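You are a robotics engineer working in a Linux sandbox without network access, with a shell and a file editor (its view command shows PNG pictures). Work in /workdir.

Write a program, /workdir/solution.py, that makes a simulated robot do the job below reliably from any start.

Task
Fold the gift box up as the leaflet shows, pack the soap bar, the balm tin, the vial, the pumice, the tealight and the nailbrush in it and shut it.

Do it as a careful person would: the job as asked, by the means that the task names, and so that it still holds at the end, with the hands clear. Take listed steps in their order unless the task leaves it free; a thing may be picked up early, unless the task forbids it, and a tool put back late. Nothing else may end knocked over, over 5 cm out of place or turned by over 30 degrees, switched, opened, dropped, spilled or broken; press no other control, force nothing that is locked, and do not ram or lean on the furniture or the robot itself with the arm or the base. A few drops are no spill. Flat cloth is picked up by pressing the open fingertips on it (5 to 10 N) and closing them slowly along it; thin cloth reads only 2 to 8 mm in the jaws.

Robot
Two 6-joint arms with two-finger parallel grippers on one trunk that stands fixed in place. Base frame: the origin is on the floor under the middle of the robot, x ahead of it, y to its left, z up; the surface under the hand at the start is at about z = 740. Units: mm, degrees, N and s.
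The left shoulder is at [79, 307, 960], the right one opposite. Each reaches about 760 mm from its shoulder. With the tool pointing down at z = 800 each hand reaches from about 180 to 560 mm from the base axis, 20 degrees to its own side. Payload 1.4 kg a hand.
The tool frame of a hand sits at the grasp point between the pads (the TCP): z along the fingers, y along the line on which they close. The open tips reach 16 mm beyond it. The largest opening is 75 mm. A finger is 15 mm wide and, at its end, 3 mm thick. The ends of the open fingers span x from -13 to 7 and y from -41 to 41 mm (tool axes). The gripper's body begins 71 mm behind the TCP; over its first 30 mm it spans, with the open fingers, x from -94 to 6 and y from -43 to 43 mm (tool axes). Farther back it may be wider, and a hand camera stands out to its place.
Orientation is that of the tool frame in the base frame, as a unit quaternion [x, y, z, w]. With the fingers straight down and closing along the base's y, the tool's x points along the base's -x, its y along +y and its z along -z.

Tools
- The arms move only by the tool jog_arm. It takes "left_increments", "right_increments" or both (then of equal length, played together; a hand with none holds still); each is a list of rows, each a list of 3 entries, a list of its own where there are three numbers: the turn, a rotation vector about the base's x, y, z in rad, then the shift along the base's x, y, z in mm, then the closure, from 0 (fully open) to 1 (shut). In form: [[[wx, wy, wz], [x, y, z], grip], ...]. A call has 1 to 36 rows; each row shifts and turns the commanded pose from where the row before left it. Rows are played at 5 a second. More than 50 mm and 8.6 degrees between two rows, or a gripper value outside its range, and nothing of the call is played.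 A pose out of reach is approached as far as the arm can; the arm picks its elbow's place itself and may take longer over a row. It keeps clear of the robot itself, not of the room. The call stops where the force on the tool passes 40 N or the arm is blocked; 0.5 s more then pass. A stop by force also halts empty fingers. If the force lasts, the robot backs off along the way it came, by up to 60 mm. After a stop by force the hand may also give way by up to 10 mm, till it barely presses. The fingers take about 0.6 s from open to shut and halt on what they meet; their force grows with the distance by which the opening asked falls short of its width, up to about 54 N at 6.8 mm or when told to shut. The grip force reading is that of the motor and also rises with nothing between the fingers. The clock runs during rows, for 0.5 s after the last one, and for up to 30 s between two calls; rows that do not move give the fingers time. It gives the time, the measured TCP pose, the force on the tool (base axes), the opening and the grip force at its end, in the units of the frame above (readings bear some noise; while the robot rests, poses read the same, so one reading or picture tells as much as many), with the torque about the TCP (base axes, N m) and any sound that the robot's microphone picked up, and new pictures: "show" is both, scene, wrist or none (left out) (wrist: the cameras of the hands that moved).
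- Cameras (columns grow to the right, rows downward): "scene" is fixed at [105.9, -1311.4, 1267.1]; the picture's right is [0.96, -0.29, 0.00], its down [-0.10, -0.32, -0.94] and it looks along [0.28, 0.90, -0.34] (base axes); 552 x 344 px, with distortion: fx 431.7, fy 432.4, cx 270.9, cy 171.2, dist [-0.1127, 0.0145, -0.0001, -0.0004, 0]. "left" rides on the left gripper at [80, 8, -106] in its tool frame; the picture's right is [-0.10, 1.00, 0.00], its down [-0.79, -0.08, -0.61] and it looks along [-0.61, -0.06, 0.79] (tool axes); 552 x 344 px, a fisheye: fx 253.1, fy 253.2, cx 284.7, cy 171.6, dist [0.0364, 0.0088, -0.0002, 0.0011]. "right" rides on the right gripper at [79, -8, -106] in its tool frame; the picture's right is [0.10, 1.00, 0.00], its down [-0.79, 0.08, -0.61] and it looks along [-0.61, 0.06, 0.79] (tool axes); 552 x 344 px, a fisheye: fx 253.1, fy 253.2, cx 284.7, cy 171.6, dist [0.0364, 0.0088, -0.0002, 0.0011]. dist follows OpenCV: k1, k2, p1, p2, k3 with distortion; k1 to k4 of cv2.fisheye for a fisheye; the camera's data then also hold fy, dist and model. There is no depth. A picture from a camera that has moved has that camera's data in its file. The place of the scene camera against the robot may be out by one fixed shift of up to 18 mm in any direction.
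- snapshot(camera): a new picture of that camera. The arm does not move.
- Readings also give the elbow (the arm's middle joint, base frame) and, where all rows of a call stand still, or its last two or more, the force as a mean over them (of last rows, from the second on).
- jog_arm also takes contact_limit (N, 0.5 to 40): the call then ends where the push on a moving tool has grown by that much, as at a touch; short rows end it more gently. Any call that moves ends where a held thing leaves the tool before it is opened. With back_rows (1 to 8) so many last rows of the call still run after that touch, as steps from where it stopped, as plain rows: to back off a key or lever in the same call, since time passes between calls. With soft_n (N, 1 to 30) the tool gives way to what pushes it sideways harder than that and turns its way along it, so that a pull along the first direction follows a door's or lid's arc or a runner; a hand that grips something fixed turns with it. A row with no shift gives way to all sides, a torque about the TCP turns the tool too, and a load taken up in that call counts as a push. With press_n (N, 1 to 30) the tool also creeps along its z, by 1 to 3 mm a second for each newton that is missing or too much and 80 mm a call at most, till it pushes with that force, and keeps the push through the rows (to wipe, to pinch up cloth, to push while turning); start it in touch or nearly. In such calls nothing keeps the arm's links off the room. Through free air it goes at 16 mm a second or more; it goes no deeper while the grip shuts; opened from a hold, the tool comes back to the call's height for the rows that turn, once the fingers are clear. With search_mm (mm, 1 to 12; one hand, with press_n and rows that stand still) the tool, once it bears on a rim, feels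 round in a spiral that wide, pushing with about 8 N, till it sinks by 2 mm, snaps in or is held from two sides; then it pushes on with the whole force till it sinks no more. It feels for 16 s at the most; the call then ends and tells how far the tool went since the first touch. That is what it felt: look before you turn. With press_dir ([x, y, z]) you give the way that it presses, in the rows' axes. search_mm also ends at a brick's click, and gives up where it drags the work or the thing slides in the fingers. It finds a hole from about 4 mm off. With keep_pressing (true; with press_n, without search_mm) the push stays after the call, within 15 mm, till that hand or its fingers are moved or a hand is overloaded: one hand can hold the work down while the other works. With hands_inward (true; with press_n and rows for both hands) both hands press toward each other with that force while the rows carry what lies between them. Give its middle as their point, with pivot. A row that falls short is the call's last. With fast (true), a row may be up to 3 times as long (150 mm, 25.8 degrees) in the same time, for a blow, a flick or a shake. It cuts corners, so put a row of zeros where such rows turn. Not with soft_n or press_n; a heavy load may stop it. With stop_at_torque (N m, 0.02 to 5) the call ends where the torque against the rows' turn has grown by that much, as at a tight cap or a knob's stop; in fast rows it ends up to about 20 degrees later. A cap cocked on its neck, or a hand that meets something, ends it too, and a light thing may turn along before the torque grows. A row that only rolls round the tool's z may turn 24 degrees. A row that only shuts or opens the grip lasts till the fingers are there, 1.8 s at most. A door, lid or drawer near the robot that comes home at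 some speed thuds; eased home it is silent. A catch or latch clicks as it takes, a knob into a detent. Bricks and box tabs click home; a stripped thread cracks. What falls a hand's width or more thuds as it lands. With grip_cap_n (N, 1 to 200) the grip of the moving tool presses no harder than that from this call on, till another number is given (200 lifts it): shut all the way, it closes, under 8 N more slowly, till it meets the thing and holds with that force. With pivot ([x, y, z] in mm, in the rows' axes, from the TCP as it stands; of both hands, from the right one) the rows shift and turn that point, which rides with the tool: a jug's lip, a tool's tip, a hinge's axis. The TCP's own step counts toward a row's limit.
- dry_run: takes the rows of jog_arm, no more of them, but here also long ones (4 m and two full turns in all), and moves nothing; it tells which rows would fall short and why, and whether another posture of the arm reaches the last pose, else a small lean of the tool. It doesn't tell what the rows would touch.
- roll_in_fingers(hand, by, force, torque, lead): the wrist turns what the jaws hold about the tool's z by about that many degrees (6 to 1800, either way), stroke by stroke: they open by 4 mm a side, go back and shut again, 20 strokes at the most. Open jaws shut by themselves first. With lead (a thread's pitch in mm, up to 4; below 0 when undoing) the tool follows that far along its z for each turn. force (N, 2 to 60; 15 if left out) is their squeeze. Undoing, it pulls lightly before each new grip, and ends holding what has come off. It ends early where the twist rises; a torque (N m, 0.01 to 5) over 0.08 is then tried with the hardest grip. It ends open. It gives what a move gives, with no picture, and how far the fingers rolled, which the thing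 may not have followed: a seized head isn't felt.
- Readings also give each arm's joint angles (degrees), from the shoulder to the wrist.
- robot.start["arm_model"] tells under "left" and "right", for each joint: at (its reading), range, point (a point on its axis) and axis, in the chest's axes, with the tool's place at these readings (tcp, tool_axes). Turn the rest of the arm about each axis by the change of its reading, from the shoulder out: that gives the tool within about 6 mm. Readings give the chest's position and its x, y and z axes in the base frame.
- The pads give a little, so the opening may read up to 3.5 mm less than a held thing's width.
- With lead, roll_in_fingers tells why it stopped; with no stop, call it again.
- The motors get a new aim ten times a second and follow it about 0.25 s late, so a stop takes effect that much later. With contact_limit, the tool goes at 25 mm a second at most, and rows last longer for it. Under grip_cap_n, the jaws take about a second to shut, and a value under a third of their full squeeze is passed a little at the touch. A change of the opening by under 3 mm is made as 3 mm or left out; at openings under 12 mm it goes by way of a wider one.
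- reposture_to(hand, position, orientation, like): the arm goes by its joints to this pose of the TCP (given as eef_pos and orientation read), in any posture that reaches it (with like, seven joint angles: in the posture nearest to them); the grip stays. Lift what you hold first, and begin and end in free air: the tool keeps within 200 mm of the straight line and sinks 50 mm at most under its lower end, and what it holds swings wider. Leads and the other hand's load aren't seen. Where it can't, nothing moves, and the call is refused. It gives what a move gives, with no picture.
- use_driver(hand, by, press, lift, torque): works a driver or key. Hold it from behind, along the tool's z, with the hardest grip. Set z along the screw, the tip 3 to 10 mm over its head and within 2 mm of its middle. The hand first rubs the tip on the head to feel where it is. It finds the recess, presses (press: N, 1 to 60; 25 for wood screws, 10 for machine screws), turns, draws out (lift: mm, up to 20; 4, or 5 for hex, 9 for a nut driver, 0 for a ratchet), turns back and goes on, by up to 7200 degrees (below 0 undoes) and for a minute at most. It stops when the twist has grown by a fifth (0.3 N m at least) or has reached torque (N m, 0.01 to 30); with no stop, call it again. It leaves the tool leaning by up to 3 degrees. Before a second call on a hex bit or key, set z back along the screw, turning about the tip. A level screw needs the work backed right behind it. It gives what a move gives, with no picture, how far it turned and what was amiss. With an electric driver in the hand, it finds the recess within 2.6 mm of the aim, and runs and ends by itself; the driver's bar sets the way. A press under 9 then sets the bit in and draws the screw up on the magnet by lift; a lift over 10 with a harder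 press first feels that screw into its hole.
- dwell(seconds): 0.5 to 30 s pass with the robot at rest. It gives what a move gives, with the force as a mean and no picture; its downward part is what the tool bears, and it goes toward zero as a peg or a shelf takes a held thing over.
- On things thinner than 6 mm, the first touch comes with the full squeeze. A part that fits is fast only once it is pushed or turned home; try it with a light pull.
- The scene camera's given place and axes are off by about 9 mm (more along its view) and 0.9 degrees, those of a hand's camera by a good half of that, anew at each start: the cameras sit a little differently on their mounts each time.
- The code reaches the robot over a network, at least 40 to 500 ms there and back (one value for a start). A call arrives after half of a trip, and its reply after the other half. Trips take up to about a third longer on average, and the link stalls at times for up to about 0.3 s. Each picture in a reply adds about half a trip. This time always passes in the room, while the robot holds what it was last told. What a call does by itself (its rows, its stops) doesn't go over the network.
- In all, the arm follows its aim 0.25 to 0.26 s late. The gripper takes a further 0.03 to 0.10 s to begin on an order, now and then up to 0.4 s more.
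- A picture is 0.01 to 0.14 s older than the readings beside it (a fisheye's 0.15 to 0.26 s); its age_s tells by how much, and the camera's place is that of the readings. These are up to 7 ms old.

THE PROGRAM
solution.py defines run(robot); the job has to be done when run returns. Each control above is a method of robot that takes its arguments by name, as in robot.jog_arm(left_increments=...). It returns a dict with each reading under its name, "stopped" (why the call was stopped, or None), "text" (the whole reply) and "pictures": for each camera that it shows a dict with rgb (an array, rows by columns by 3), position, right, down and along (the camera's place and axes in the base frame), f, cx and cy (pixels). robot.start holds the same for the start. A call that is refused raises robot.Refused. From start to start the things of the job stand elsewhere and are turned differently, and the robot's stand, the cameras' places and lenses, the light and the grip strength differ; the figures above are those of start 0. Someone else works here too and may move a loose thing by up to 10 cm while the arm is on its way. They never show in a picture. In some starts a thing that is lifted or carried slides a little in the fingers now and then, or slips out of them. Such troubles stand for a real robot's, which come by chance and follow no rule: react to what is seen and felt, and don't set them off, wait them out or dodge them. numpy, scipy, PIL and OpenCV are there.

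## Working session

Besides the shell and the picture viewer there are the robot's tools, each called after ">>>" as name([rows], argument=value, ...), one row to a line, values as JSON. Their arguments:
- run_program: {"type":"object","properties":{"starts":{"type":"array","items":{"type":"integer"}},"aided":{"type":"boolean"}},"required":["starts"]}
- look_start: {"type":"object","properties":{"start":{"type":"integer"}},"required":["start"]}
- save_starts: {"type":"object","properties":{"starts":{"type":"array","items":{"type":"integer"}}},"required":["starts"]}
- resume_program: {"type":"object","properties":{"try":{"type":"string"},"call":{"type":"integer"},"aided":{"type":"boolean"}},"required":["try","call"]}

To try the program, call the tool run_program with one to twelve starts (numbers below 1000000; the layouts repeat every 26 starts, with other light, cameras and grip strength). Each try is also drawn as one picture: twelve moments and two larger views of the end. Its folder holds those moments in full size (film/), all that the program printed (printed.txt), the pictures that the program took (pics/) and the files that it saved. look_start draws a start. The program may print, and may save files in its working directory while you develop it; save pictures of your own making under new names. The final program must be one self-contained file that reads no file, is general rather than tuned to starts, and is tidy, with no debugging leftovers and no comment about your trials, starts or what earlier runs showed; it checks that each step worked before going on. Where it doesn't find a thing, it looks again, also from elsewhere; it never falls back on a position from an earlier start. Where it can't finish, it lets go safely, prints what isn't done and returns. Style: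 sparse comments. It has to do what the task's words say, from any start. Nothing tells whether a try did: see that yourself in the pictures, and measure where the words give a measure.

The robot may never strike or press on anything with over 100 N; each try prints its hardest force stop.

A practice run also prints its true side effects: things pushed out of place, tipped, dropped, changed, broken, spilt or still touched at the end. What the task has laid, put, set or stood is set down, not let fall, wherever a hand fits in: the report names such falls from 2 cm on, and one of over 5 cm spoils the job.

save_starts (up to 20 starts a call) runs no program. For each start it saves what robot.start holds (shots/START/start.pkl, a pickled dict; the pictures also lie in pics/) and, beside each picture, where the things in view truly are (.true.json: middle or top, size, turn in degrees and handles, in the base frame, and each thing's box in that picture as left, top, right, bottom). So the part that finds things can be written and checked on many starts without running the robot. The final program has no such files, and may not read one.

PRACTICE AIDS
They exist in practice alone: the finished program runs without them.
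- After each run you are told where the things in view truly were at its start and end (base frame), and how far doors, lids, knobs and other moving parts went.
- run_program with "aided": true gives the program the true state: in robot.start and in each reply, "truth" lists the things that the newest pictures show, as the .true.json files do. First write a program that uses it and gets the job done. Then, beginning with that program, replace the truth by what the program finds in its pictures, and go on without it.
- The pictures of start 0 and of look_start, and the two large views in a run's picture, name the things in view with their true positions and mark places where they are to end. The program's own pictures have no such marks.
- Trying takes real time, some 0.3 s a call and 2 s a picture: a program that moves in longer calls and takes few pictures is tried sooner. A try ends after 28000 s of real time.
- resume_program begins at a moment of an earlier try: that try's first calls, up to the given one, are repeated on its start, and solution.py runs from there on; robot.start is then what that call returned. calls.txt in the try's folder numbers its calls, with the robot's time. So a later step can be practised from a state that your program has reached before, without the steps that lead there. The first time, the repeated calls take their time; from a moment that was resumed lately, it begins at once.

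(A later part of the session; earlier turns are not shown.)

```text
truly, parts that move: gift box left back ear turns from 90 (shut) to 0 (open) degrees: 0 at the start, -40.3 to 146.8 on the way, 89.4 at the end; gift box right front ear turns from 90 (shut) to 0 (open) degrees: -0 at the start, -31.3 to 146.8 on the way, 89.6 at the end; gift box left side turns from 90 (shut) to 0 (open) degrees: 0 at the start, 0 to 149.9 on the way, 89.6 at the end; gift box left lid wing turns from 90 (shut) to 0 (open) degrees: 0 at the start, 0 to 148.3 on the way, 87.8 at the end; gift box left front ear turns from 90 (shut) to 0 (open) degrees: -0 at the start, -40.3 to 148.1 on the way, 89.6 at the end; gift box front wall turns from 90 (shut) to 0 (open) degrees: -0 at the start, -0 to 90.6 on the way, 89.5 at the end; gift box wall top turns from 90 (shut) to 0 (open) degrees: -0 at the start, -0 to 98.4 on the way, 83 at the end; gift box inner wall turns from 90 (shut) to 0 (open) degrees: -0 at the start, -0 to 110.2 on the way, 96.1 at the end
0:c79t147 1:c138t298 2:c243t557 3:c258t597 4:c295t670 5:c308t705 6:c339t787 7:c379t907 8:c400t970 9:c538t1259 10:c570t1352

start 344: the program ran to its end; ended at 1229 s after 551 calls; force stops 0; side effects: none; picture: runs/079_start344/film.png
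truly, at the start (base frame, mm): gift box middle [379.0, 0.0, 741.0], turned -100.0 degrees; soap bar middle [633.0, 361.0, 757.0], turned 118.0 degrees; gift box inside top [381.0, -1.0, 743.0], turned -100.0 degrees; balm tin middle [555.0, 327.0, 757.0], turned 104.0 degrees; vial middle [478.0, 293.0, 757.0], turned 111.0 degrees; pumice middle [605.0, -276.0, 757.0], turned -112.0 degrees; tealight middle [523.0, -254.0, 756.0], turned -104.0 degrees; nailbrush middle [441.0, -233.0, 757.0], turned -98.0 degrees; muslin middle [555.0, -503.0, 754.0], its own corners [[544.0, -433.0, 741.0], [490.0, -478.0, 741.0], [584.0, -541.0, 767.0], [629.0, -471.0, 741.0]], 22% lying open; brush board middle [523.0, -254.0, 744.0], turned -104.0 degrees; yellow t-shirt middle [542.0, 631.0, 773.0], its own corners (two of the hem, then the upper outer ends) [[557.0, 675.0, 741.0], [562.0, 620.0, 741.0], [561.0, 532.0, 741.0], [491.0, 676.0, 741.0]], the middle of its top edge [540.0, 601.0, 797.0], 19% lying open; soap board middle [555.0, 327.0, 744.0], turned 114.0 degrees; gift box left front ear middle [300.0, 146.0, 741.0], turned to -0.0 degrees (shut 90.0, open 0.0); gift box right side middle [357.0, -130.0, 741.0], turned to 0.0 degrees (shut 90.0, open 0.0); gift box right back ear middle [456.0, -147.0, 741.0], turned to 0.0 degrees (shut 90.0, open 0.0)
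truly, at the end (base frame, mm): gift box middle [336.0, 1.0, 741.0], turned -91.0 degrees; gift box inside top [338.0, 1.0, 743.0], turned -91.0 degrees; brush board middle [523.0, -254.0, 744.0], turned -104.0 degrees; soap board middle [555.0, 327.0, 744.0], turned 114.0 degrees; gift box left side middle [338.0, 108.0, 766.0], turned to 89.6 degrees (shut 90.0, open 0.0); gift box left lid wing middle [340.0, 104.0, 768.0], turned to 87.9 degrees (shut 90.0, open 0.0); gift box right side middle [335.0, -106.0, 766.0], turned to 89.6 degrees (shut 90.0, open 0.0); gift box right lid wing middle [338.0, -102.0, 768.0], turned to 87.9 degrees (shut 90.0, open 0.0); muslin middle [555.0, -503.0, 754.0], its own corners [[544.0, -433.0, 741.0], [490.0, -478.0, 741.0], [584.0, -541.0, 767.0], [629.0, -471.0, 741.0]], 22% lying open; gift box right front ear middle [262.0, -76.0, 766.0], turned to 89.6 degrees (shut 90.0, open 0.0); yellow t-shirt middle [542.0, 631.0, 773.0], its own corners (two of the hem, then the upper outer ends) [[557.0, 675.0, 741.0], [562.0, 620.0, 741.0], [561.0, 532.0, 741.0], [491.0, 676.0, 741.0]], the middle of its top edge [540.0, 601.0, 797.0], 19% lying open; gift box lid middle [341.0, 1.0, 787.0], turned to 92.1 degrees (shut 90.0, open 0.0); gift box wall top middle [263.0, 2.0, 791.0], turned to 82.4 degrees (shut 90.0, open 0.0)
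truly, parts that move: gift box left front ear turns from 90 (shut) to 0 (open) degrees: -0 at the start, -36.4 to 147.5 on the way, 89.6 at the end; gift box right side turns from 90 (shut) to 0 (open) degrees: 0 at the start, 0 to 154.8 on the way, 89.6 at the end; gift box right back ear turns from 90 (shut) to 0 (open) degrees: 0 at the start, -57.8 to 149.8 on the way, 87.4 at the end; gift box wall top turns from 90 (shut) to 0 (open) degrees: -0 at the start, -0 to 98.3 on the way, 82.4 at the end; gift box inner wall turns from 90 (shut) to 0 (open) degrees: -0 at the start, -0 to 110.3 on the way, 96.7 at the end; gift box front wall turns from 90 (shut) to 0 (open) degrees: -0 at the start, -0 to 90.6 on the way, 89.5 at the end; gift box left side turns from 90 (shut) to 0 (open) degrees: 0 at the start, 0 to 148.9 on the way, 89.6 at the end; gift box left back ear turns from 90 (shut) to 0 (open) degrees: 0 at the start, -36.3 to 154 on the way, 92.3 at the end
0:c55t97 1:c106t220 2:c204t450 3:c220t488 4:c255t554 5:c269t591 6:c297t668 7:c337t780 8:c358t842 9:c521t1146 10:c550t1225

start 348: the program ran to its end; ended at 1178 s after 523 calls; force stops 0; side effects: none; picture: runs/079_start348/film.png
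truly, at the start (base frame, mm): gift box middle [361.0, -64.0, 741.0], turned -92.0 degrees; soap bar middle [365.0, 174.0, 757.0], turned -88.0 degrees; gift box inside top [363.0, -64.0, 743.0], turned -92.0 degrees; balm tin middle [450.0, 171.0, 757.0], turned -102.0 degrees; vial middle [534.0, 168.0, 757.0], turned -95.0 degrees; pumice middle [341.0, -456.0, 757.0], turned 98.0 degrees; tealight middle [423.0, -433.0, 756.0], turned 106.0 degrees; nailbrush middle [504.0, -410.0, 757.0], turned 112.0 degrees; gift box left front ear middle [264.0, 71.0, 741.0], turned to -0.0 degrees (shut 90.0, open 0.0); gift box left side middle [366.0, 67.0, 741.0], turned to 0.0 degrees (shut 90.0, open 0.0); gift box right side middle [356.0, -195.0, 741.0], turned to 0.0 degrees (shut 90.0, open 0.0); gift box front wall middle [260.0, -60.0, 741.0], turned to -0.0 degrees (shut 90.0, open 0.0); gift box wall top middle [232.0, -59.0, 741.0], turned to -0.0 degrees (shut 90.0, open 0.0); gift box inner wall middle [205.0, -58.0, 741.0], turned to -0.0 degrees (shut 90.0, open 0.0); gift box right front ear middle [254.0, -191.0, 741.0], turned to -0.0 degrees (shut 90.0, open 0.0); brush board middle [423.0, -433.0, 744.0], turned 106.0 degrees
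truly, at the end (base frame, mm): gift box middle [335.0, -14.0, 741.0], turned -91.0 degrees; soap bar middle [301.0, -12.0, 752.0], turned -1.0 degrees; gift box inside top [337.0, -14.0, 743.0], turned -91.0 degrees; balm tin middle [299.0, 47.0, 752.0], turned -104.0 degrees; vial middle [366.0, 46.0, 752.0], turned -1.0 degrees; pumice middle [369.0, -19.0, 752.0], turned 179.0 degrees; tealight middle [295.0, -75.0, 751.0], turned -111.0 degrees; nailbrush middle [353.0, -78.0, 752.0], turned 180.0 degrees; brush board middle [423.0, -433.0, 744.0], turned 106.0 degrees; yellow t-shirt middle [492.0, 481.0, 773.0], its own corners (two of the hem, then the upper outer ends) [[507.0, 525.0, 741.0], [512.0, 470.0, 741.0], [511.0, 382.0, 741.0], [441.0, 526.0, 741.0]], the middle of its top edge [490.0, 451.0, 797.0], 19% lying open; gift box right side middle [333.0, -121.0, 766.0], turned to 89.6 degrees (shut 90.0, open 0.0); gift box right lid wing middle [336.0, -117.0, 769.0], turned to 87.8 degrees (shut 90.0, open 0.0); soap board middle [450.0, 171.0, 744.0], turned -92.0 degrees; gift box left side middle [338.0, 92.0, 766.0], turned to 89.6 degrees (shut 90.0, open 0.0); gift box left lid wing middle [340.0, 88.0, 769.0], turned to 87.9 degrees (shut 90.0, open 0.0); gift box right back ear middle [407.0, -95.0, 766.0], turned to 89.6 degrees (shut 90.0, open 0.0)
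truly, parts that move: gift box left front ear turns from 90 (shut) to 0 (open) degrees: -0 at the start, -32.1 to 146.7 on the way, 89.6 at the end; gift box left side turns from 90 (shut) to 0 (open) degrees: 0 at the start, 0 to 147.8 on the way, 89.6 at the end; gift box right side turns from 90 (shut) to 0 (open) degrees: 0 at the start, 0 to 150.4 on the way, 89.6 at the end; gift box front wall turns from 90 (shut) to 0 (open) degrees: -0 at the start, -0 to 90.6 on the way, 89.4 at the end; gift box wall top turns from 90 (shut) to 0 (open) degrees: -0 at the start, -0 to 98.5 on the way, 84.9 at the end; gift box inner wall turns from 90 (shut) to 0 (open) degrees: -0 at the start, -0 to 110.5 on the way, 94.3 at the end; gift box right front ear turns from 90 (shut) to 0 (open) degrees: -0 at the start, -42.4 to 147.1 on the way, 89.6 at the end; gift box right back ear turns from 90 (shut) to 0 (open) degrees: 0 at the start, -42.3 to 146.9 on the way, 89.6 at the end
0:c55t94 1:c105t218 2:c188t418 3:c203t454 4:c241t526 5:c255t563 6:c285t644 7:c325t756 8:c347t823 9:c492t1091 10:c522t1174

start 349: the program ran to its end; ended at 1368 s after 546 calls; force stops 0; side effects: none; picture: runs/079_start349/film.png
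truly, at the start (base frame, mm): gift box middle [430.0, -66.0, 741.0], turned -105.0 degrees; soap bar middle [539.0, 185.0, 757.0], turned 95.0 degrees; gift box inside top [432.0, -67.0, 743.0], turned -105.0 degrees; balm tin middle [454.0, 184.0, 757.0], turned 81.0 degrees; vial middle [370.0, 183.0, 757.0], turned 88.0 degrees; pumice middle [585.0, -356.0, 757.0], turned -56.0 degrees; tealight middle [522.0, -413.0, 756.0], turned -48.0 degrees; nailbrush middle [459.0, -470.0, 757.0], turned -42.0 degrees; gift box inner wall middle [279.0, -26.0, 741.0], turned to -0.0 degrees (shut 90.0, open 0.0); gift box wall top middle [305.0, -33.0, 741.0], turned to -0.0 degrees (shut 90.0, open 0.0); gift box left front ear middle [364.0, 87.0, 741.0], turned to -0.0 degrees (shut 90.0, open 0.0); gift box front wall middle [332.0, -40.0, 741.0], turned to -0.0 degrees (shut 90.0, open 0.0); gift box left side middle [464.0, 61.0, 741.0], turned to 0.0 degrees (shut 90.0, open 0.0); gift box right front ear middle [298.0, -167.0, 741.0], turned to -0.0 degrees (shut 90.0, open 0.0); soap board middle [454.0, 184.0, 744.0], turned 91.0 degrees; gift box right side middle [397.0, -193.0, 741.0], turned to 0.0 degrees (shut 90.0, open 0.0)
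truly, at the end (base frame, mm): gift box middle [356.0, -11.0, 741.0], turned -92.0 degrees; soap bar middle [322.0, -7.0, 752.0], turned 178.0 degrees; gift box inside top [358.0, -11.0, 743.0], turned -92.0 degrees; balm tin middle [391.0, 48.0, 752.0], turned -165.0 degrees; vial middle [328.0, 45.0, 752.0], turned 177.0 degrees; pumice middle [386.0, -20.0, 752.0], turned -1.0 degrees; tealight middle [385.0, -75.0, 751.0], turned 72.0 degrees; nailbrush middle [326.0, -71.0, 752.0], turned -3.0 degrees; brush board middle [522.0, -413.0, 744.0], turned -48.0 degrees; yellow t-shirt middle [542.0, 481.0, 773.0], its own corners (two of the hem, then the upper outer ends) [[557.0, 525.0, 741.0], [562.0, 470.0, 741.0], [561.0, 382.0, 741.0], [491.0, 526.0, 741.0]], the middle of its top edge [540.0, 451.0, 797.0], 19% lying open; gift box right side middle [353.0, -118.0, 766.0], turned to 89.6 degrees (shut 90.0, open 0.0); gift box right lid wing middle [355.0, -114.0, 768.0], turned to 87.9 degrees (shut 90.0, open 0.0); soap board middle [454.0, 184.0, 744.0], turned 91.0 degrees; gift box left side middle [359.0, 95.0, 766.0], turned to 89.6 degrees (shut 90.0, open 0.0); gift box left lid wing middle [361.0, 91.0, 768.0], turned to 87.9 degrees (shut 90.0, open 0.0); gift box right front ear middle [280.0, -87.0, 766.0], turned to 89.6 degrees (shut 90.0, open 0.0)
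truly, parts that move: gift box inner wall turns from 90 (shut) to 0 (open) degrees: -0 at the start, -0 to 106.1 on the way, 92 at the end; gift box wall top turns from 90 (shut) to 0 (open) degrees: -0 at the start, -0 to 98.4 on the way, 87.2 at the end; gift box left front ear turns from 90 (shut) to 0 (open) degrees: -0 at the start, -25.6 to 146.9 on the way, 89.6 at the end; gift box front wall turns from 90 (shut) to 0 (open) degrees: -0 at the start, -0 to 90.7 on the way, 89.4 at the end; gift box left side turns from 90 (shut) to 0 (open) degrees: 0 at the start, 0 to 145.5 on the way, 89.6 at the end; gift box right front ear turns from 90 (shut) to 0 (open) degrees: -0 at the start, -33.2 to 147.1 on the way, 89.6 at the end; gift box right side turns from 90 (shut) to 0 (open) degrees: 0 at the start, 0 to 148.1 on the way, 89.6 at the end; gift box right back ear turns from 90 (shut) to 0 (open) degrees: 0 at the start, -33.2 to 153.6 on the way, 92.4 at the end
0:c55t107 1:c105t240 2:c228t556 3:c244t597 4:c282t677 5:c296t717 6:c325t801 7:c365t918 8:c387t990 9:c515t1274 10:c545t1363

start 350: the program ran to its end; ended at 1270 s after 554 calls; force stops 1, the hardest at 45 N; side effects: gift brush was dropped, not set down; nailbrush was let fall 7 cm into its place; picture: runs/079_start350/film.png
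truly, at the start (base frame, mm): gift box middle [364.0, -45.0, 741.0], turned -79.0 degrees; soap bar middle [463.0, 321.0, 757.0], turned 134.0 degrees; gift box inside top [366.0, -44.0, 743.0], turned -79.0 degrees; balm tin middle [399.0, 266.0, 757.0], turned 120.0 degrees; vial middle [334.0, 211.0, 757.0], turned 127.0 degrees; pumice middle [417.0, -379.0, 757.0], turned 95.0 degrees; tealight middle [500.0, -360.0, 756.0], turned 103.0 degrees; nailbrush middle [583.0, -342.0, 757.0], turned 109.0 degrees; gift box left side middle [339.0, 84.0, 741.0], turned to 0.0 degrees (shut 90.0, open 0.0); gift box right side middle [389.0, -173.0, 741.0], turned to 0.0 degrees (shut 90.0, open 0.0); gift box right front ear middle [289.0, -193.0, 741.0], turned to -0.0 degrees (shut 90.0, open 0.0); gift box left front ear middle [238.0, 64.0, 741.0], turned to -0.0 degrees (shut 90.0, open 0.0); gift box left back ear middle [437.0, 103.0, 741.0], turned to 0.0 degrees (shut 90.0, open 0.0); gift box front wall middle [265.0, -64.0, 741.0], turned to -0.0 degrees (shut 90.0, open 0.0); gift box right back ear middle [488.0, -154.0, 741.0], turned to 0.0 degrees (shut 90.0, open 0.0); gift box wall top middle [237.0, -70.0, 741.0], turned to -0.0 degrees (shut 90.0, open 0.0)
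truly, at the end (base frame, mm): gift box middle [345.0, 53.0, 741.0], turned -86.0 degrees; soap bar middle [468.0, 334.0, 757.0], turned 130.0 degrees; gift box inside top [347.0, 53.0, 743.0], turned -86.0 degrees; balm tin middle [400.0, 284.0, 757.0], turned 117.0 degrees; vial middle [331.0, 235.0, 757.0], turned 124.0 degrees; pumice middle [375.0, 55.0, 752.0], turned 3.0 degrees; tealight middle [307.0, -10.0, 751.0], turned -163.0 degrees; nailbrush middle [341.0, -90.0, 754.0], turned -176.0 degrees; soap board middle [400.0, 285.0, 744.0], turned 126.0 degrees; gift box left lid wing middle [488.0, 166.0, 839.0], turned to 87.1 degrees (shut 90.0, open 0.0); gift box left side middle [338.0, 160.0, 766.0], turned to 88.9 degrees (shut 90.0, open 0.0); brush board middle [500.0, -360.0, 744.0], turned 103.0 degrees; yellow t-shirt middle [492.0, 531.0, 773.0], its own corners (two of the hem, then the upper outer ends) [[507.0, 575.0, 741.0], [512.0, 520.0, 741.0], [511.0, 432.0, 741.0], [441.0, 576.0, 741.0]], the middle of its top edge [490.0, 501.0, 797.0], 19% lying open; gift box left back ear middle [413.0, 137.0, 766.0], turned to 90.2 degrees (shut 90.0, open 0.0); gift box lid flap middle [541.0, 66.0, 896.0], turned to 76.6 degrees (shut 90.0, open 0.0); gift box lid middle [507.0, 64.0, 825.0], turned to 14.2 degrees (shut 90.0, open 0.0)
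truly, parts that move: gift box left side turns from 90 (shut) to 0 (open) degrees: 0 at the start, 0 to 155.8 on the way, 88.9 at the end; gift box right side turns from 90 (shut) to 0 (open) degrees: 0 at the start, 0 to 158.2 on the way, 91.6 at the end; gift box right front ear turns from 90 (shut) to 0 (open) degrees: -0 at the start, -69.3 to 146.6 on the way, 89.6 at the end; gift box left front ear turns from 90 (shut) to 0 (open) degrees: -0 at the start, -61.1 to 146.7 on the way, 89.6 at the end; gift box left back ear turns from 90 (shut) to 0 (open) degrees: 0 at the start, -61.1 to 154.1 on the way, 90.2 at the end; gift box front wall turns from 90 (shut) to 0 (open) degrees: -0 at the start, -0 to 90.5 on the way, 89.5 at the end; gift box right back ear turns from 90 (shut) to 0 (open) degrees: 0 at the start, -69.3 to 154.7 on the way, 89.9 at the end; gift box wall top turns from 90 (shut) to 0 (open) degrees: -0 at the start, -0 to 98.1 on the way, 82.3 at the end
  c456 TROUBLE a move was stopped: stopped in row 13 (right hand): the arm was blocked; the commanded pose is now the measured one
  c499 TROUBLE a move was stopped: stopped in row 5 (right hand): the force on the tool passed its limit at 45 N (the readings are from after the stop); the 
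  c514 TROUBLE the right hand does not feel the nailbrush between its fingers
  c534 TROUBLE the right hand does not feel the nailbrush between its fingers
  c547 TROUBLE the right hand does not feel the nailbrush between its fingers
FAILED at 9 Trouble('the right hand does not feel the nailbrush between its fingers')
0:c77t153 1:c128t281 2:c242t562 3:c257t600 4:c290t666 5:c303t701 6:c336t781 7:c376t895 8:c397t957

start 352: the program ran to its end; ended at 1293 s after 523 calls; force stops 0; side effects: none; picture: runs/079_start352/film.png
truly, at the start (base frame, mm): gift box middle [428.0, -20.0, 741.0], turned -85.0 degrees; soap bar middle [555.0, 395.0, 757.0], turned 161.0 degrees; gift box inside top [429.0, -20.0, 743.0], turned -85.0 degrees; balm tin middle [522.0, 316.0, 757.0], turned 147.0 degrees; vial middle [489.0, 239.0, 757.0], turned 154.0 degrees; pumice middle [377.0, -316.0, 757.0], turned 107.0 degrees; tealight middle [454.0, -280.0, 756.0], turned 115.0 degrees; nailbrush middle [531.0, -244.0, 757.0], turned 121.0 degrees; gift box inner wall middle [272.0, -33.0, 741.0], turned to -0.0 degrees (shut 90.0, open 0.0); gift box wall top middle [299.0, -31.0, 741.0], turned to -0.0 degrees (shut 90.0, open 0.0); gift box front wall middle [327.0, -29.0, 741.0], turned to -0.0 degrees (shut 90.0, open 0.0); gift box right front ear middle [337.0, -159.0, 741.0], turned to -0.0 degrees (shut 90.0, open 0.0); gift box left front ear middle [314.0, 102.0, 741.0], turned to -0.0 degrees (shut 90.0, open 0.0); gift box right side middle [439.0, -151.0, 741.0], turned to 0.0 degrees (shut 90.0, open 0.0); gift box left side middle [416.0, 111.0, 741.0], turned to 0.0 degrees (shut 90.0, open 0.0); yellow t-shirt middle [542.0, 581.0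, 773.0], its own corners (two of the hem, then the upper outer ends) [[557.0, 625.0, 741.0], [561.0, 570.0, 741.0], [561.0, 482.0, 741.0], [490.0, 626.0, 741.0]], the middle of its top edge [540.0, 551.0, 797.0], 19% lying open
truly, at the end (base frame, mm): gift box middle [345.0, -5.0, 741.0], turned -91.0 degrees; soap bar middle [312.0, 0.0, 752.0], turned 179.0 degrees; gift box inside top [346.0, -5.0, 743.0], turned -91.0 degrees; balm tin middle [380.0, 56.0, 752.0], turned -124.0 degrees; vial middle [316.0, 52.0, 752.0], turned 179.0 degrees; pumice middle [373.0, -11.0, 752.0], turned -1.0 degrees; tealight middle [301.0, -67.0, 751.0], turned -156.0 degrees; nailbrush middle [362.0, -67.0, 752.0], turned 179.0 degrees; brush board middle [454.0, -280.0, 744.0], turned 115.0 degrees; soap board middle [522.0, 316.0, 744.0], turned 157.0 degrees; gift box right lid wing middle [347.0, -108.0, 772.0], turned to 87.8 degrees (shut 90.0, open 0.0); gift box right side middle [342.0, -112.0, 766.0], turned to 89.6 degrees (shut 90.0, open 0.0); gift box left lid wing middle [351.0, 97.0, 772.0], turned to 87.8 degrees (shut 90.0, open 0.0); gift box left side middle [347.0, 101.0, 766.0], turned to 89.6 degrees (shut 90.0, open 0.0); gift box right back ear middle [417.0, -86.0, 766.0], turned to 89.4 degrees (shut 90.0, open 0.0); gift box right front ear middle [270.0, -81.0, 766.0], turned to 89.6 degrees (shut 90.0, open 0.0)
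truly, parts that move: gift box inner wall turns from 90 (shut) to 0 (open) degrees: -0 at the start, -0 to 110.1 on the way, 96 at the end; gift box wall top turns from 90 (shut) to 0 (open) degrees: -0 at the start, -0 to 98.5 on the way, 83.1 at the end; gift box front wall turns from 90 (shut) to 0 (open) degrees: -0 at the start, -0 to 90.7 on the way, 89.5 at the end; gift box right front ear turns from 90 (shut) to 0 (open) degrees: -0 at the start, -27.8 to 147.7 on the way, 89.6 at the end; gift box left front ear turns from 90 (shut) to 0 (open) degrees: -0 at the start, -30.6 to 147 on the way, 89.6 at the end; gift box right side turns from 90 (shut) to 0 (open) degrees: 0 at the start, 0 to 146.2 on the way, 89.6 at the end; gift box left side turns from 90 (shut) to 0 (open) degrees: 0 at the start, 0 to 147.5 on the way, 89.6 at the end; gift box left back ear turns from 90 (shut) to 0 (open) degrees: 0 at the start, -30.5 to 147 on the way, 86 at the end
0:c55t108 1:c103t239 2:c197t473 3:c214t516 4:c250t592 5:c264t631 6:c294t718 7:c334t842 8:c356t910 9:c492t1200 10:c522t1288

start 353: the program ran to its end; ended at 1304 s after 529 calls; force stops 0; side effects: none; picture: runs/079_start353/film.png
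truly, at the start (base frame, mm): gift box middle [404.0, -22.0, 741.0], turned -87.0 degrees; soap bar middle [496.0, 360.0, 757.0], turned -175.0 degrees; gift box inside top [406.0, -22.0, 743.0], turned -87.0 degrees; balm tin middle [499.0, 275.0, 757.0], turned 171.0 degrees; vial middle [500.0, 191.0, 757.0], turned 178.0 degrees; pumice middle [468.0, -439.0, 757.0], turned -140.0 degrees; tealight middle [405.0, -381.0, 756.0], turned -132.0 degrees; nailbrush middle [342.0, -324.0, 757.0], turned -126.0 degrees; yellow t-shirt middle [492.0, 531.0, 773.0], its own corners (two of the hem, then the upper outer ends) [[507.0, 575.0, 741.0], [512.0, 520.0, 741.0], [511.0, 432.0, 741.0], [441.0, 576.0, 741.0]], the middle of its top edge [490.0, 501.0, 797.0], 19% lying open; gift box right front ear middle [309.0, -159.0, 741.0], turned to -0.0 degrees (shut 90.0, open 0.0); gift box right side middle [411.0, -153.0, 741.0], turned to 0.0 degrees (shut 90.0, open 0.0); gift box front wall middle [303.0, -28.0, 741.0], turned to -0.0 degrees (shut 90.0, open 0.0); gift box wall top middle [275.0, -29.0, 741.0], turned to -0.0 degrees (shut 90.0, open 0.0); gift box inner wall middle [248.0, -31.0, 741.0], turned to -0.0 degrees (shut 90.0, open 0.0); gift box right back ear middle [511.0, -148.0, 741.0], turned to 0.0 degrees (shut 90.0, open 0.0); soap board middle [499.0, 275.0, 744.0], turned -179.0 degrees
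truly, at the end (base frame, mm): gift box inside top [352.0, 3.0, 743.0], turned -89.0 degrees; brush board middle [405.0, -381.0, 744.0], turned -132.0 degrees; soap board middle [499.0, 275.0, 744.0], turned -179.0 degrees; yellow t-shirt middle [492.0, 531.0, 773.0], its own corners (two of the hem, then the upper outer ends) [[507.0, 575.0, 741.0], [512.0, 520.0, 741.0], [511.0, 432.0, 741.0], [441.0, 576.0, 741.0]], the middle of its top edge [490.0, 501.0, 797.0], 19% lying open; gift box left side middle [349.0, 109.0, 766.0], turned to 89.7 degrees (shut 90.0, open 0.0); gift box left lid wing middle [352.0, 105.0, 770.0], turned to 87.9 degrees (shut 90.0, open 0.0); gift box right side middle [352.0, -104.0, 766.0], turned to 89.7 degrees (shut 90.0, open 0.0); gift box right lid wing middle [356.0, -100.0, 770.0], turned to 87.9 degrees (shut 90.0, open 0.0); gift box right front ear middle [278.0, -76.0, 766.0], turned to 89.6 degrees (shut 90.0, open 0.0); muslin middle [505.0, -603.0, 754.0], its own corners [[494.0, -533.0, 741.0], [440.0, -578.0, 741.0], [534.0, -641.0, 767.0], [579.0, -571.0, 741.0]], 22% lying open; gift box lid middle [357.0, 3.0, 788.0], turned to 92.7 degrees (shut 90.0, open 0.0); gift box wall top middle [277.0, 2.0, 791.0], turned to 81.6 degrees (shut 90.0, open 0.0)
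truly, parts that move: gift box right front ear turns from 90 (shut) to 0 (open) degrees: -0 at the start, -33.6 to 147.6 on the way, 89.6 at the end; gift box right side turns from 90 (shut) to 0 (open) degrees: 0 at the start, 0 to 148.1 on the way, 89.7 at the end; gift box front wall turns from 90 (shut) to 0 (open) degrees: -0 at the start, -0 to 90.6 on the way, 89.5 at the end; gift box wall top turns from 90 (shut) to 0 (open) degrees: -0 at the start, -0 to 98.2 on the way, 81.6 at the end; gift box inner wall turns from 90 (shut) to 0 (open) degrees: -0 at the start, -0 to 109.7 on the way, 97.5 at the end; gift box right back ear turns from 90 (shut) to 0 (open) degrees: 0 at the start, -33.5 to 142.5 on the way, 84 at the end; gift box left front ear turns from 90 (shut) to 0 (open) degrees: -0 at the start, -28.8 to 147.2 on the way, 89.6 at the end; gift box left side turns from 90 (shut) to 0 (open) degrees: 0 at the start, 0 to 147.1 on the way, 89.7 at the end
0:c55t101 1:c104t224 2:c184t467 3:c199t519 4:c232t599 5:c246t644 6:c277t730 7:c329t868 8:c350t931 9:c499t1219 10:c528t1300

start 357: the program ran to its end; ended at 1374 s after 603 calls; force stops 0; side effects: none; picture: runs/079_start357/film.png
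truly, at the start (base frame, mm): gift box middle [340.0, 47.0, 741.0], turned -87.0 degrees; soap bar middle [338.0, 305.0, 757.0], turned -76.0 degrees; gift box inside top [342.0, 47.0, 743.0], turned -87.0 degrees; balm tin middle [421.0, 320.0, 757.0], turned -90.0 degrees; vial middle [504.0, 335.0, 757.0], turned -83.0 degrees; pumice middle [472.0, -416.0, 757.0], turned 176.0 degrees; tealight middle [465.0, -332.0, 756.0], turned -176.0 degrees; nailbrush middle [459.0, -247.0, 757.0], turned -170.0 degrees; gift box left side middle [334.0, 178.0, 741.0], turned to 0.0 degrees (shut 90.0, open 0.0); gift box left back ear middle [435.0, 182.0, 741.0], turned to 0.0 degrees (shut 90.0, open 0.0); gift box left front ear middle [232.0, 172.0, 741.0], turned to -0.0 degrees (shut 90.0, open 0.0); soap board middle [421.0, 320.0, 744.0], turned -80.0 degrees; gift box back wall middle [442.0, 52.0, 741.0], turned to -0.0 degrees (shut 90.0, open 0.0); gift box front wall middle [239.0, 42.0, 741.0], turned to -0.0 degrees (shut 90.0, open 0.0); gift box left lid wing middle [535.0, 177.0, 741.0], turned to 0.0 degrees (shut 90.0, open 0.0); gift box wall top middle [211.0, 40.0, 741.0], turned to -0.0 degrees (shut 90.0, open 0.0)
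truly, at the end (base frame, mm): gift box middle [338.0, 1.0, 741.0], turned -88.0 degrees; gift box inside top [340.0, 1.0, 743.0], turned -88.0 degrees; soap board middle [421.0, 320.0, 744.0], turned -80.0 degrees; brush board middle [465.0, -332.0, 744.0], turned -176.0 degrees; gift box left lid wing middle [339.0, 104.0, 772.0], turned to 87.8 degrees (shut 90.0, open 0.0); gift box left side middle [335.0, 108.0, 766.0], turned to 89.6 degrees (shut 90.0, open 0.0); gift box right lid wing middle [345.0, -102.0, 772.0], turned to 87.8 degrees (shut 90.0, open 0.0); gift box right side middle [341.0, -106.0, 766.0], turned to 89.6 degrees (shut 90.0, open 0.0); yellow t-shirt middle [492.0, 581.0, 773.0], its own corners (two of the hem, then the upper outer ends) [[507.0, 625.0, 741.0], [512.0, 570.0, 741.0], [511.0, 482.0, 741.0], [441.0, 626.0, 741.0]], the middle of its top edge [490.0, 551.0, 797.0], 19% lying open; muslin middle [505.0, -553.0, 754.0], its own corners [[494.0, -483.0, 741.0], [440.0, -528.0, 741.0], [534.0, -591.0, 767.0], [579.0, -521.0, 741.0]], 22% lying open; gift box right front ear middle [267.0, -79.0, 766.0], turned to 89.6 degrees (shut 90.0, open 0.0); gift box lid middle [345.0, 1.0, 791.0], turned to 92.2 degrees (shut 90.0, open 0.0); gift box wall top middle [265.0, -1.0, 791.0], turned to 87.1 degrees (shut 90.0, open 0.0)
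truly, parts that move: gift box left side turns from 90 (shut) to 0 (open) degrees: 0 at the start, 0 to 147.4 on the way, 89.6 at the end; gift box left back ear turns from 90 (shut) to 0 (open) degrees: 0 at the start, -30.4 to 146.8 on the way, 89.4 at the end; gift box left front ear turns from 90 (shut) to 0 (open) degrees: -0 at the start, -30.5 to 148 on the way, 89.6 at the end; gift box back wall turns from 90 (shut) to 0 (open) degrees: -0 at the start, -0.2 to 87.4 on the way, 87.4 at the end; gift box front wall turns from 90 (shut) to 0 (open) degrees: -0 at the start, -0 to 90.6 on the way, 89.4 at the end; gift box left lid wing turns from 90 (shut) to 0 (open) degrees: 0 at the start, 0 to 148.5 on the way, 87.8 at the end; gift box wall top turns from 90 (shut) to 0 (open) degrees: -0 at the start, -0 to 98.5 on the way, 87.1 at the end; gift box inner wall turns from 90 (shut) to 0 (open) degrees: -0 at the start, -0 to 106.5 on the way, 92.1 at the end
  c256 TROUBLE the right hand fell short of where it was sent
  c273 TROUBLE the right hand fell short of where it was sent
0:c55t98 1:c107t224 2:c234t528 3:c249t566 4:c316t712 5:c330t748 6:c364t836 7:c404t949 8:c426t1016 9:c572t1291 10:c602t1370

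start 358: the program ran to its end; ended at 1239 s after 539 calls; force stops 0; side effects: none; picture: runs/079_start358/film.png
truly, at the start (base frame, mm): gift box middle [378.0, -129.0, 741.0], turned -89.0 degrees; soap bar middle [537.0, 215.0, 757.0], turned 107.0 degrees; gift box inside top [380.0, -128.0, 743.0], turned -89.0 degrees; balm tin middle [455.0, 196.0, 757.0], turned 93.0 degrees; vial middle [372.0, 178.0, 757.0], turned 100.0 degrees; pumice middle [441.0, -367.0, 757.0], turned 37.0 degrees; tealight middle [502.0, -427.0, 756.0], turned 45.0 degrees; nailbrush middle [563.0, -487.0, 757.0], turned 51.0 degrees; gift box right side middle [380.0, -260.0, 741.0], turned to 0.0 degrees (shut 90.0, open 0.0); gift box right front ear middle [277.0, -261.0, 741.0], turned to -0.0 degrees (shut 90.0, open 0.0); gift box right back ear middle [480.0, -258.0, 741.0], turned to 0.0 degrees (shut 90.0, open 0.0); brush board middle [502.0, -427.0, 744.0], turned 45.0 degrees; gift box right lid wing middle [580.0, -247.0, 741.0], turned to 0.0 degrees (shut 90.0, open 0.0); gift box front wall middle [277.0, -130.0, 741.0], turned to -0.0 degrees (shut 90.0, open 0.0); gift box back wall middle [479.0, -127.0, 741.0], turned to -0.0 degrees (shut 90.0, open 0.0); gift box wall top middle [249.0, -130.0, 741.0], turned to -0.0 degrees (shut 90.0, open 0.0)
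truly, at the end (base frame, mm): gift box middle [326.0, -14.0, 741.0], turned -93.0 degrees; soap bar middle [294.0, -9.0, 752.0], turned 178.0 degrees; gift box inside top [328.0, -14.0, 743.0], turned -93.0 degrees; balm tin middle [365.0, 42.0, 752.0], turned -125.0 degrees; vial middle [299.0, 41.0, 752.0], turned 177.0 degrees; pumice middle [360.0, -20.0, 752.0], turned -3.0 degrees; tealight middle [282.0, -74.0, 751.0], turned 163.0 degrees; nailbrush middle [345.0, -77.0, 752.0], turned -3.0 degrees; brush board middle [502.0, -427.0, 744.0], turned 46.0 degrees; soap board middle [455.0, 196.0, 744.0], turned 103.0 degrees; yellow t-shirt middle [542.0, 481.0, 773.0], its own corners (two of the hem, then the upper outer ends) [[557.0, 525.0, 741.0], [561.0, 470.0, 741.0], [561.0, 382.0, 741.0], [490.0, 526.0, 741.0]], the middle of its top edge [540.0, 451.0, 797.0], 19% lying open; gift box right lid wing middle [325.0, -117.0, 773.0], turned to 87.8 degrees (shut 90.0, open 0.0); gift box right side middle [321.0, -121.0, 766.0], turned to 89.6 degrees (shut 90.0, open 0.0); gift box left lid wing middle [335.0, 88.0, 773.0], turned to 87.8 degrees (shut 90.0, open 0.0); gift box left side middle [331.0, 92.0, 766.0], turned to 89.6 degrees (shut 90.0, open 0.0); gift box right back ear middle [396.0, -97.0, 766.0], turned to 89.4 degrees (shut 90.0, open 0.0)
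truly, parts that move: gift box right side turns from 90 (shut) to 0 (open) degrees: 0 at the start, 0 to 158.2 on the way, 89.6 at the end; gift box right front ear turns from 90 (shut) to 0 (open) degrees: -0 at the start, -69.4 to 146.3 on the way, 89.6 at the end; gift box right back ear turns from 90 (shut) to 0 (open) degrees: 0 at the start, -69.4 to 154.3 on the way, 89.4 at the end; gift box right lid wing turns from 90 (shut) to 0 (open) degrees: 0 at the start, 0 to 148.2 on the way, 87.8 at the end; gift box front wall turns from 90 (shut) to 0 (open) degrees: -0 at the start, -0 to 90.6 on the way, 89.4 at the end; gift box back wall turns from 90 (shut) to 0 (open) degrees: -0 at the start, -0.2 to 89.6 on the way, 87.3 at the end; gift box wall top turns from 90 (shut) to 0 (open) degrees: -0 at the start, -0 to 98.4 on the way, 85.4 at the end; gift box left front ear turns from 90 (shut) to 0 (open) degrees: -0 at the start, -29 to 146.5 on the way, 89.6 at the end
0:c55t98 1:c106t224 2:c215t476 3:c231t515 4:c268t586 5:c282t623 6:c310t703 7:c350t815 8:c372t880 9:c508t1152 10:c538t1236

start 359: the program ran to its end; ended at 1153 s after 519 calls; force stops 0; side effects: none; picture: runs/079_start359/film.png
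truly, at the start (base frame, mm): gift box middle [390.0, -24.0, 741.0], turned -75.0 degrees; soap bar middle [634.0, 343.0, 757.0], turned 116.0 degrees; gift box inside top [391.0, -24.0, 743.0], turned -75.0 degrees; balm tin middle [555.0, 311.0, 757.0], turned 102.0 degrees; vial middle [476.0, 280.0, 757.0], turned 109.0 degrees; pumice middle [626.0, -280.0, 757.0], turned -86.0 degrees; tealight middle [543.0, -297.0, 756.0], turned -78.0 degrees; nailbrush middle [460.0, -315.0, 757.0], turned -72.0 degrees; yellow t-shirt middle [542.0, 581.0, 773.0], its own corners (two of the hem, then the upper outer ends) [[557.0, 625.0, 741.0], [561.0, 570.0, 741.0], [561.0, 482.0, 741.0], [490.0, 626.0, 741.0]], the middle of its top edge [540.0, 551.0, 797.0], 19% lying open; soap board middle [555.0, 311.0, 744.0], turned 112.0 degrees; muslin middle [555.0, -553.0, 754.0], its own corners [[544.0, -483.0, 741.0], [490.0, -528.0, 741.0], [584.0, -591.0, 767.0], [629.0, -521.0, 741.0]], 22% lying open; gift box right front ear middle [323.0, -177.0, 741.0], turned to -0.0 degrees (shut 90.0, open 0.0); brush board middle [543.0, -297.0, 744.0], turned -78.0 degrees; gift box right side middle [423.0, -151.0, 741.0], turned to 0.0 degrees (shut 90.0, open 0.0)
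truly, at the end (base frame, mm): gift box middle [331.0, 0.0, 741.0], turned -91.0 degrees; soap bar middle [634.0, 343.0, 757.0], turned 116.0 degrees; gift box inside top [332.0, 0.0, 743.0], turned -91.0 degrees; balm tin middle [555.0, 311.0, 757.0], turned 102.0 degrees; vial middle [476.0, 280.0, 757.0], turned 109.0 degrees; pumice middle [628.0, -281.0, 757.0], turned -87.0 degrees; tealight middle [361.0, -62.0, 751.0], turned 11.0 degrees; nailbrush middle [302.0, -60.0, 752.0], turned 179.0 degrees; gift box right lid wing middle [487.0, -107.0, 834.0], turned to 86.5 degrees (shut 90.0, open 0.0); brush board middle [544.0, -298.0, 744.0], turned -78.0 degrees; gift box left lid wing middle [491.0, 100.0, 834.0], turned to 87.0 degrees (shut 90.0, open 0.0); gift box right side middle [328.0, -107.0, 766.0], turned to 88.9 degrees (shut 90.0, open 0.0); gift box left side middle [333.0, 107.0, 766.0], turned to 89.0 degrees (shut 90.0, open 0.0); soap board middle [555.0, 311.0, 744.0], turned 112.0 degrees; gift box right back ear middle [402.0, -81.0, 766.0], turned to 90.0 degrees (shut 90.0, open 0.0); gift box right front ear middle [256.0, -76.0, 767.0], turned to 89.6 degrees (shut 90.0, open 0.0)
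truly, parts that move: gift box right front ear turns from 90 (shut) to 0 (open) degrees: -0 at the start, -28.9 to 146.3 on the way, 89.6 at the end; gift box right side turns from 90 (shut) to 0 (open) degrees: 0 at the start, 0 to 147.1 on the way, 88.9 at the end; gift box left front ear turns from 90 (shut) to 0 (open) degrees: -0 at the start, -67.5 to 146.9 on the way, 89.6 at the end; gift box left side turns from 90 (shut) to 0 (open) degrees: 0 at the start, 0 to 157.7 on the way, 89 at the end; gift box front wall turns from 90 (shut) to 0 (open) degrees: -0 at the start, -0 to 90.6 on the way, 89.4 at the end; gift box wall top turns from 90 (shut) to 0 (open) degrees: -0 at the start, -0 to 98.4 on the way, 83.7 at the end; gift box left back ear turns from 90 (shut) to 0 (open) degrees: 0 at the start, -67.4 to 148.6 on the way, 86.7 at the end; gift box inner wall turns from 90 (shut) to 0 (open) degrees: -0 at the start, -0 to 109.9 on the way, 95.4 at the end
  c424 TROUBLE the right hand does not feel the pumice between its fingers
  c439 TROUBLE the right hand does not feel the pumice between its fingers
  c454 TROUBLE the right hand does not feel the pumice between its fingers
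  c469 TROUBLE the right hand does not feel the pumice between its fingers
  c483 TROUBLE the right hand does not feel the pumice between its fingers
  c497 TROUBLE the right hand does not feel the pumice between its fingers
  c512 TROUBLE the right hand does not feel the pumice between its fingers
FAILED at 9 Trouble('the right hand does not feel the pumice between its fingers')
0:c55t100 1:c101t220 2:c207t469 3:c222t507 4:c254t572 5:c268t608 6:c301t692 7:c341t801 8:c362t862
```

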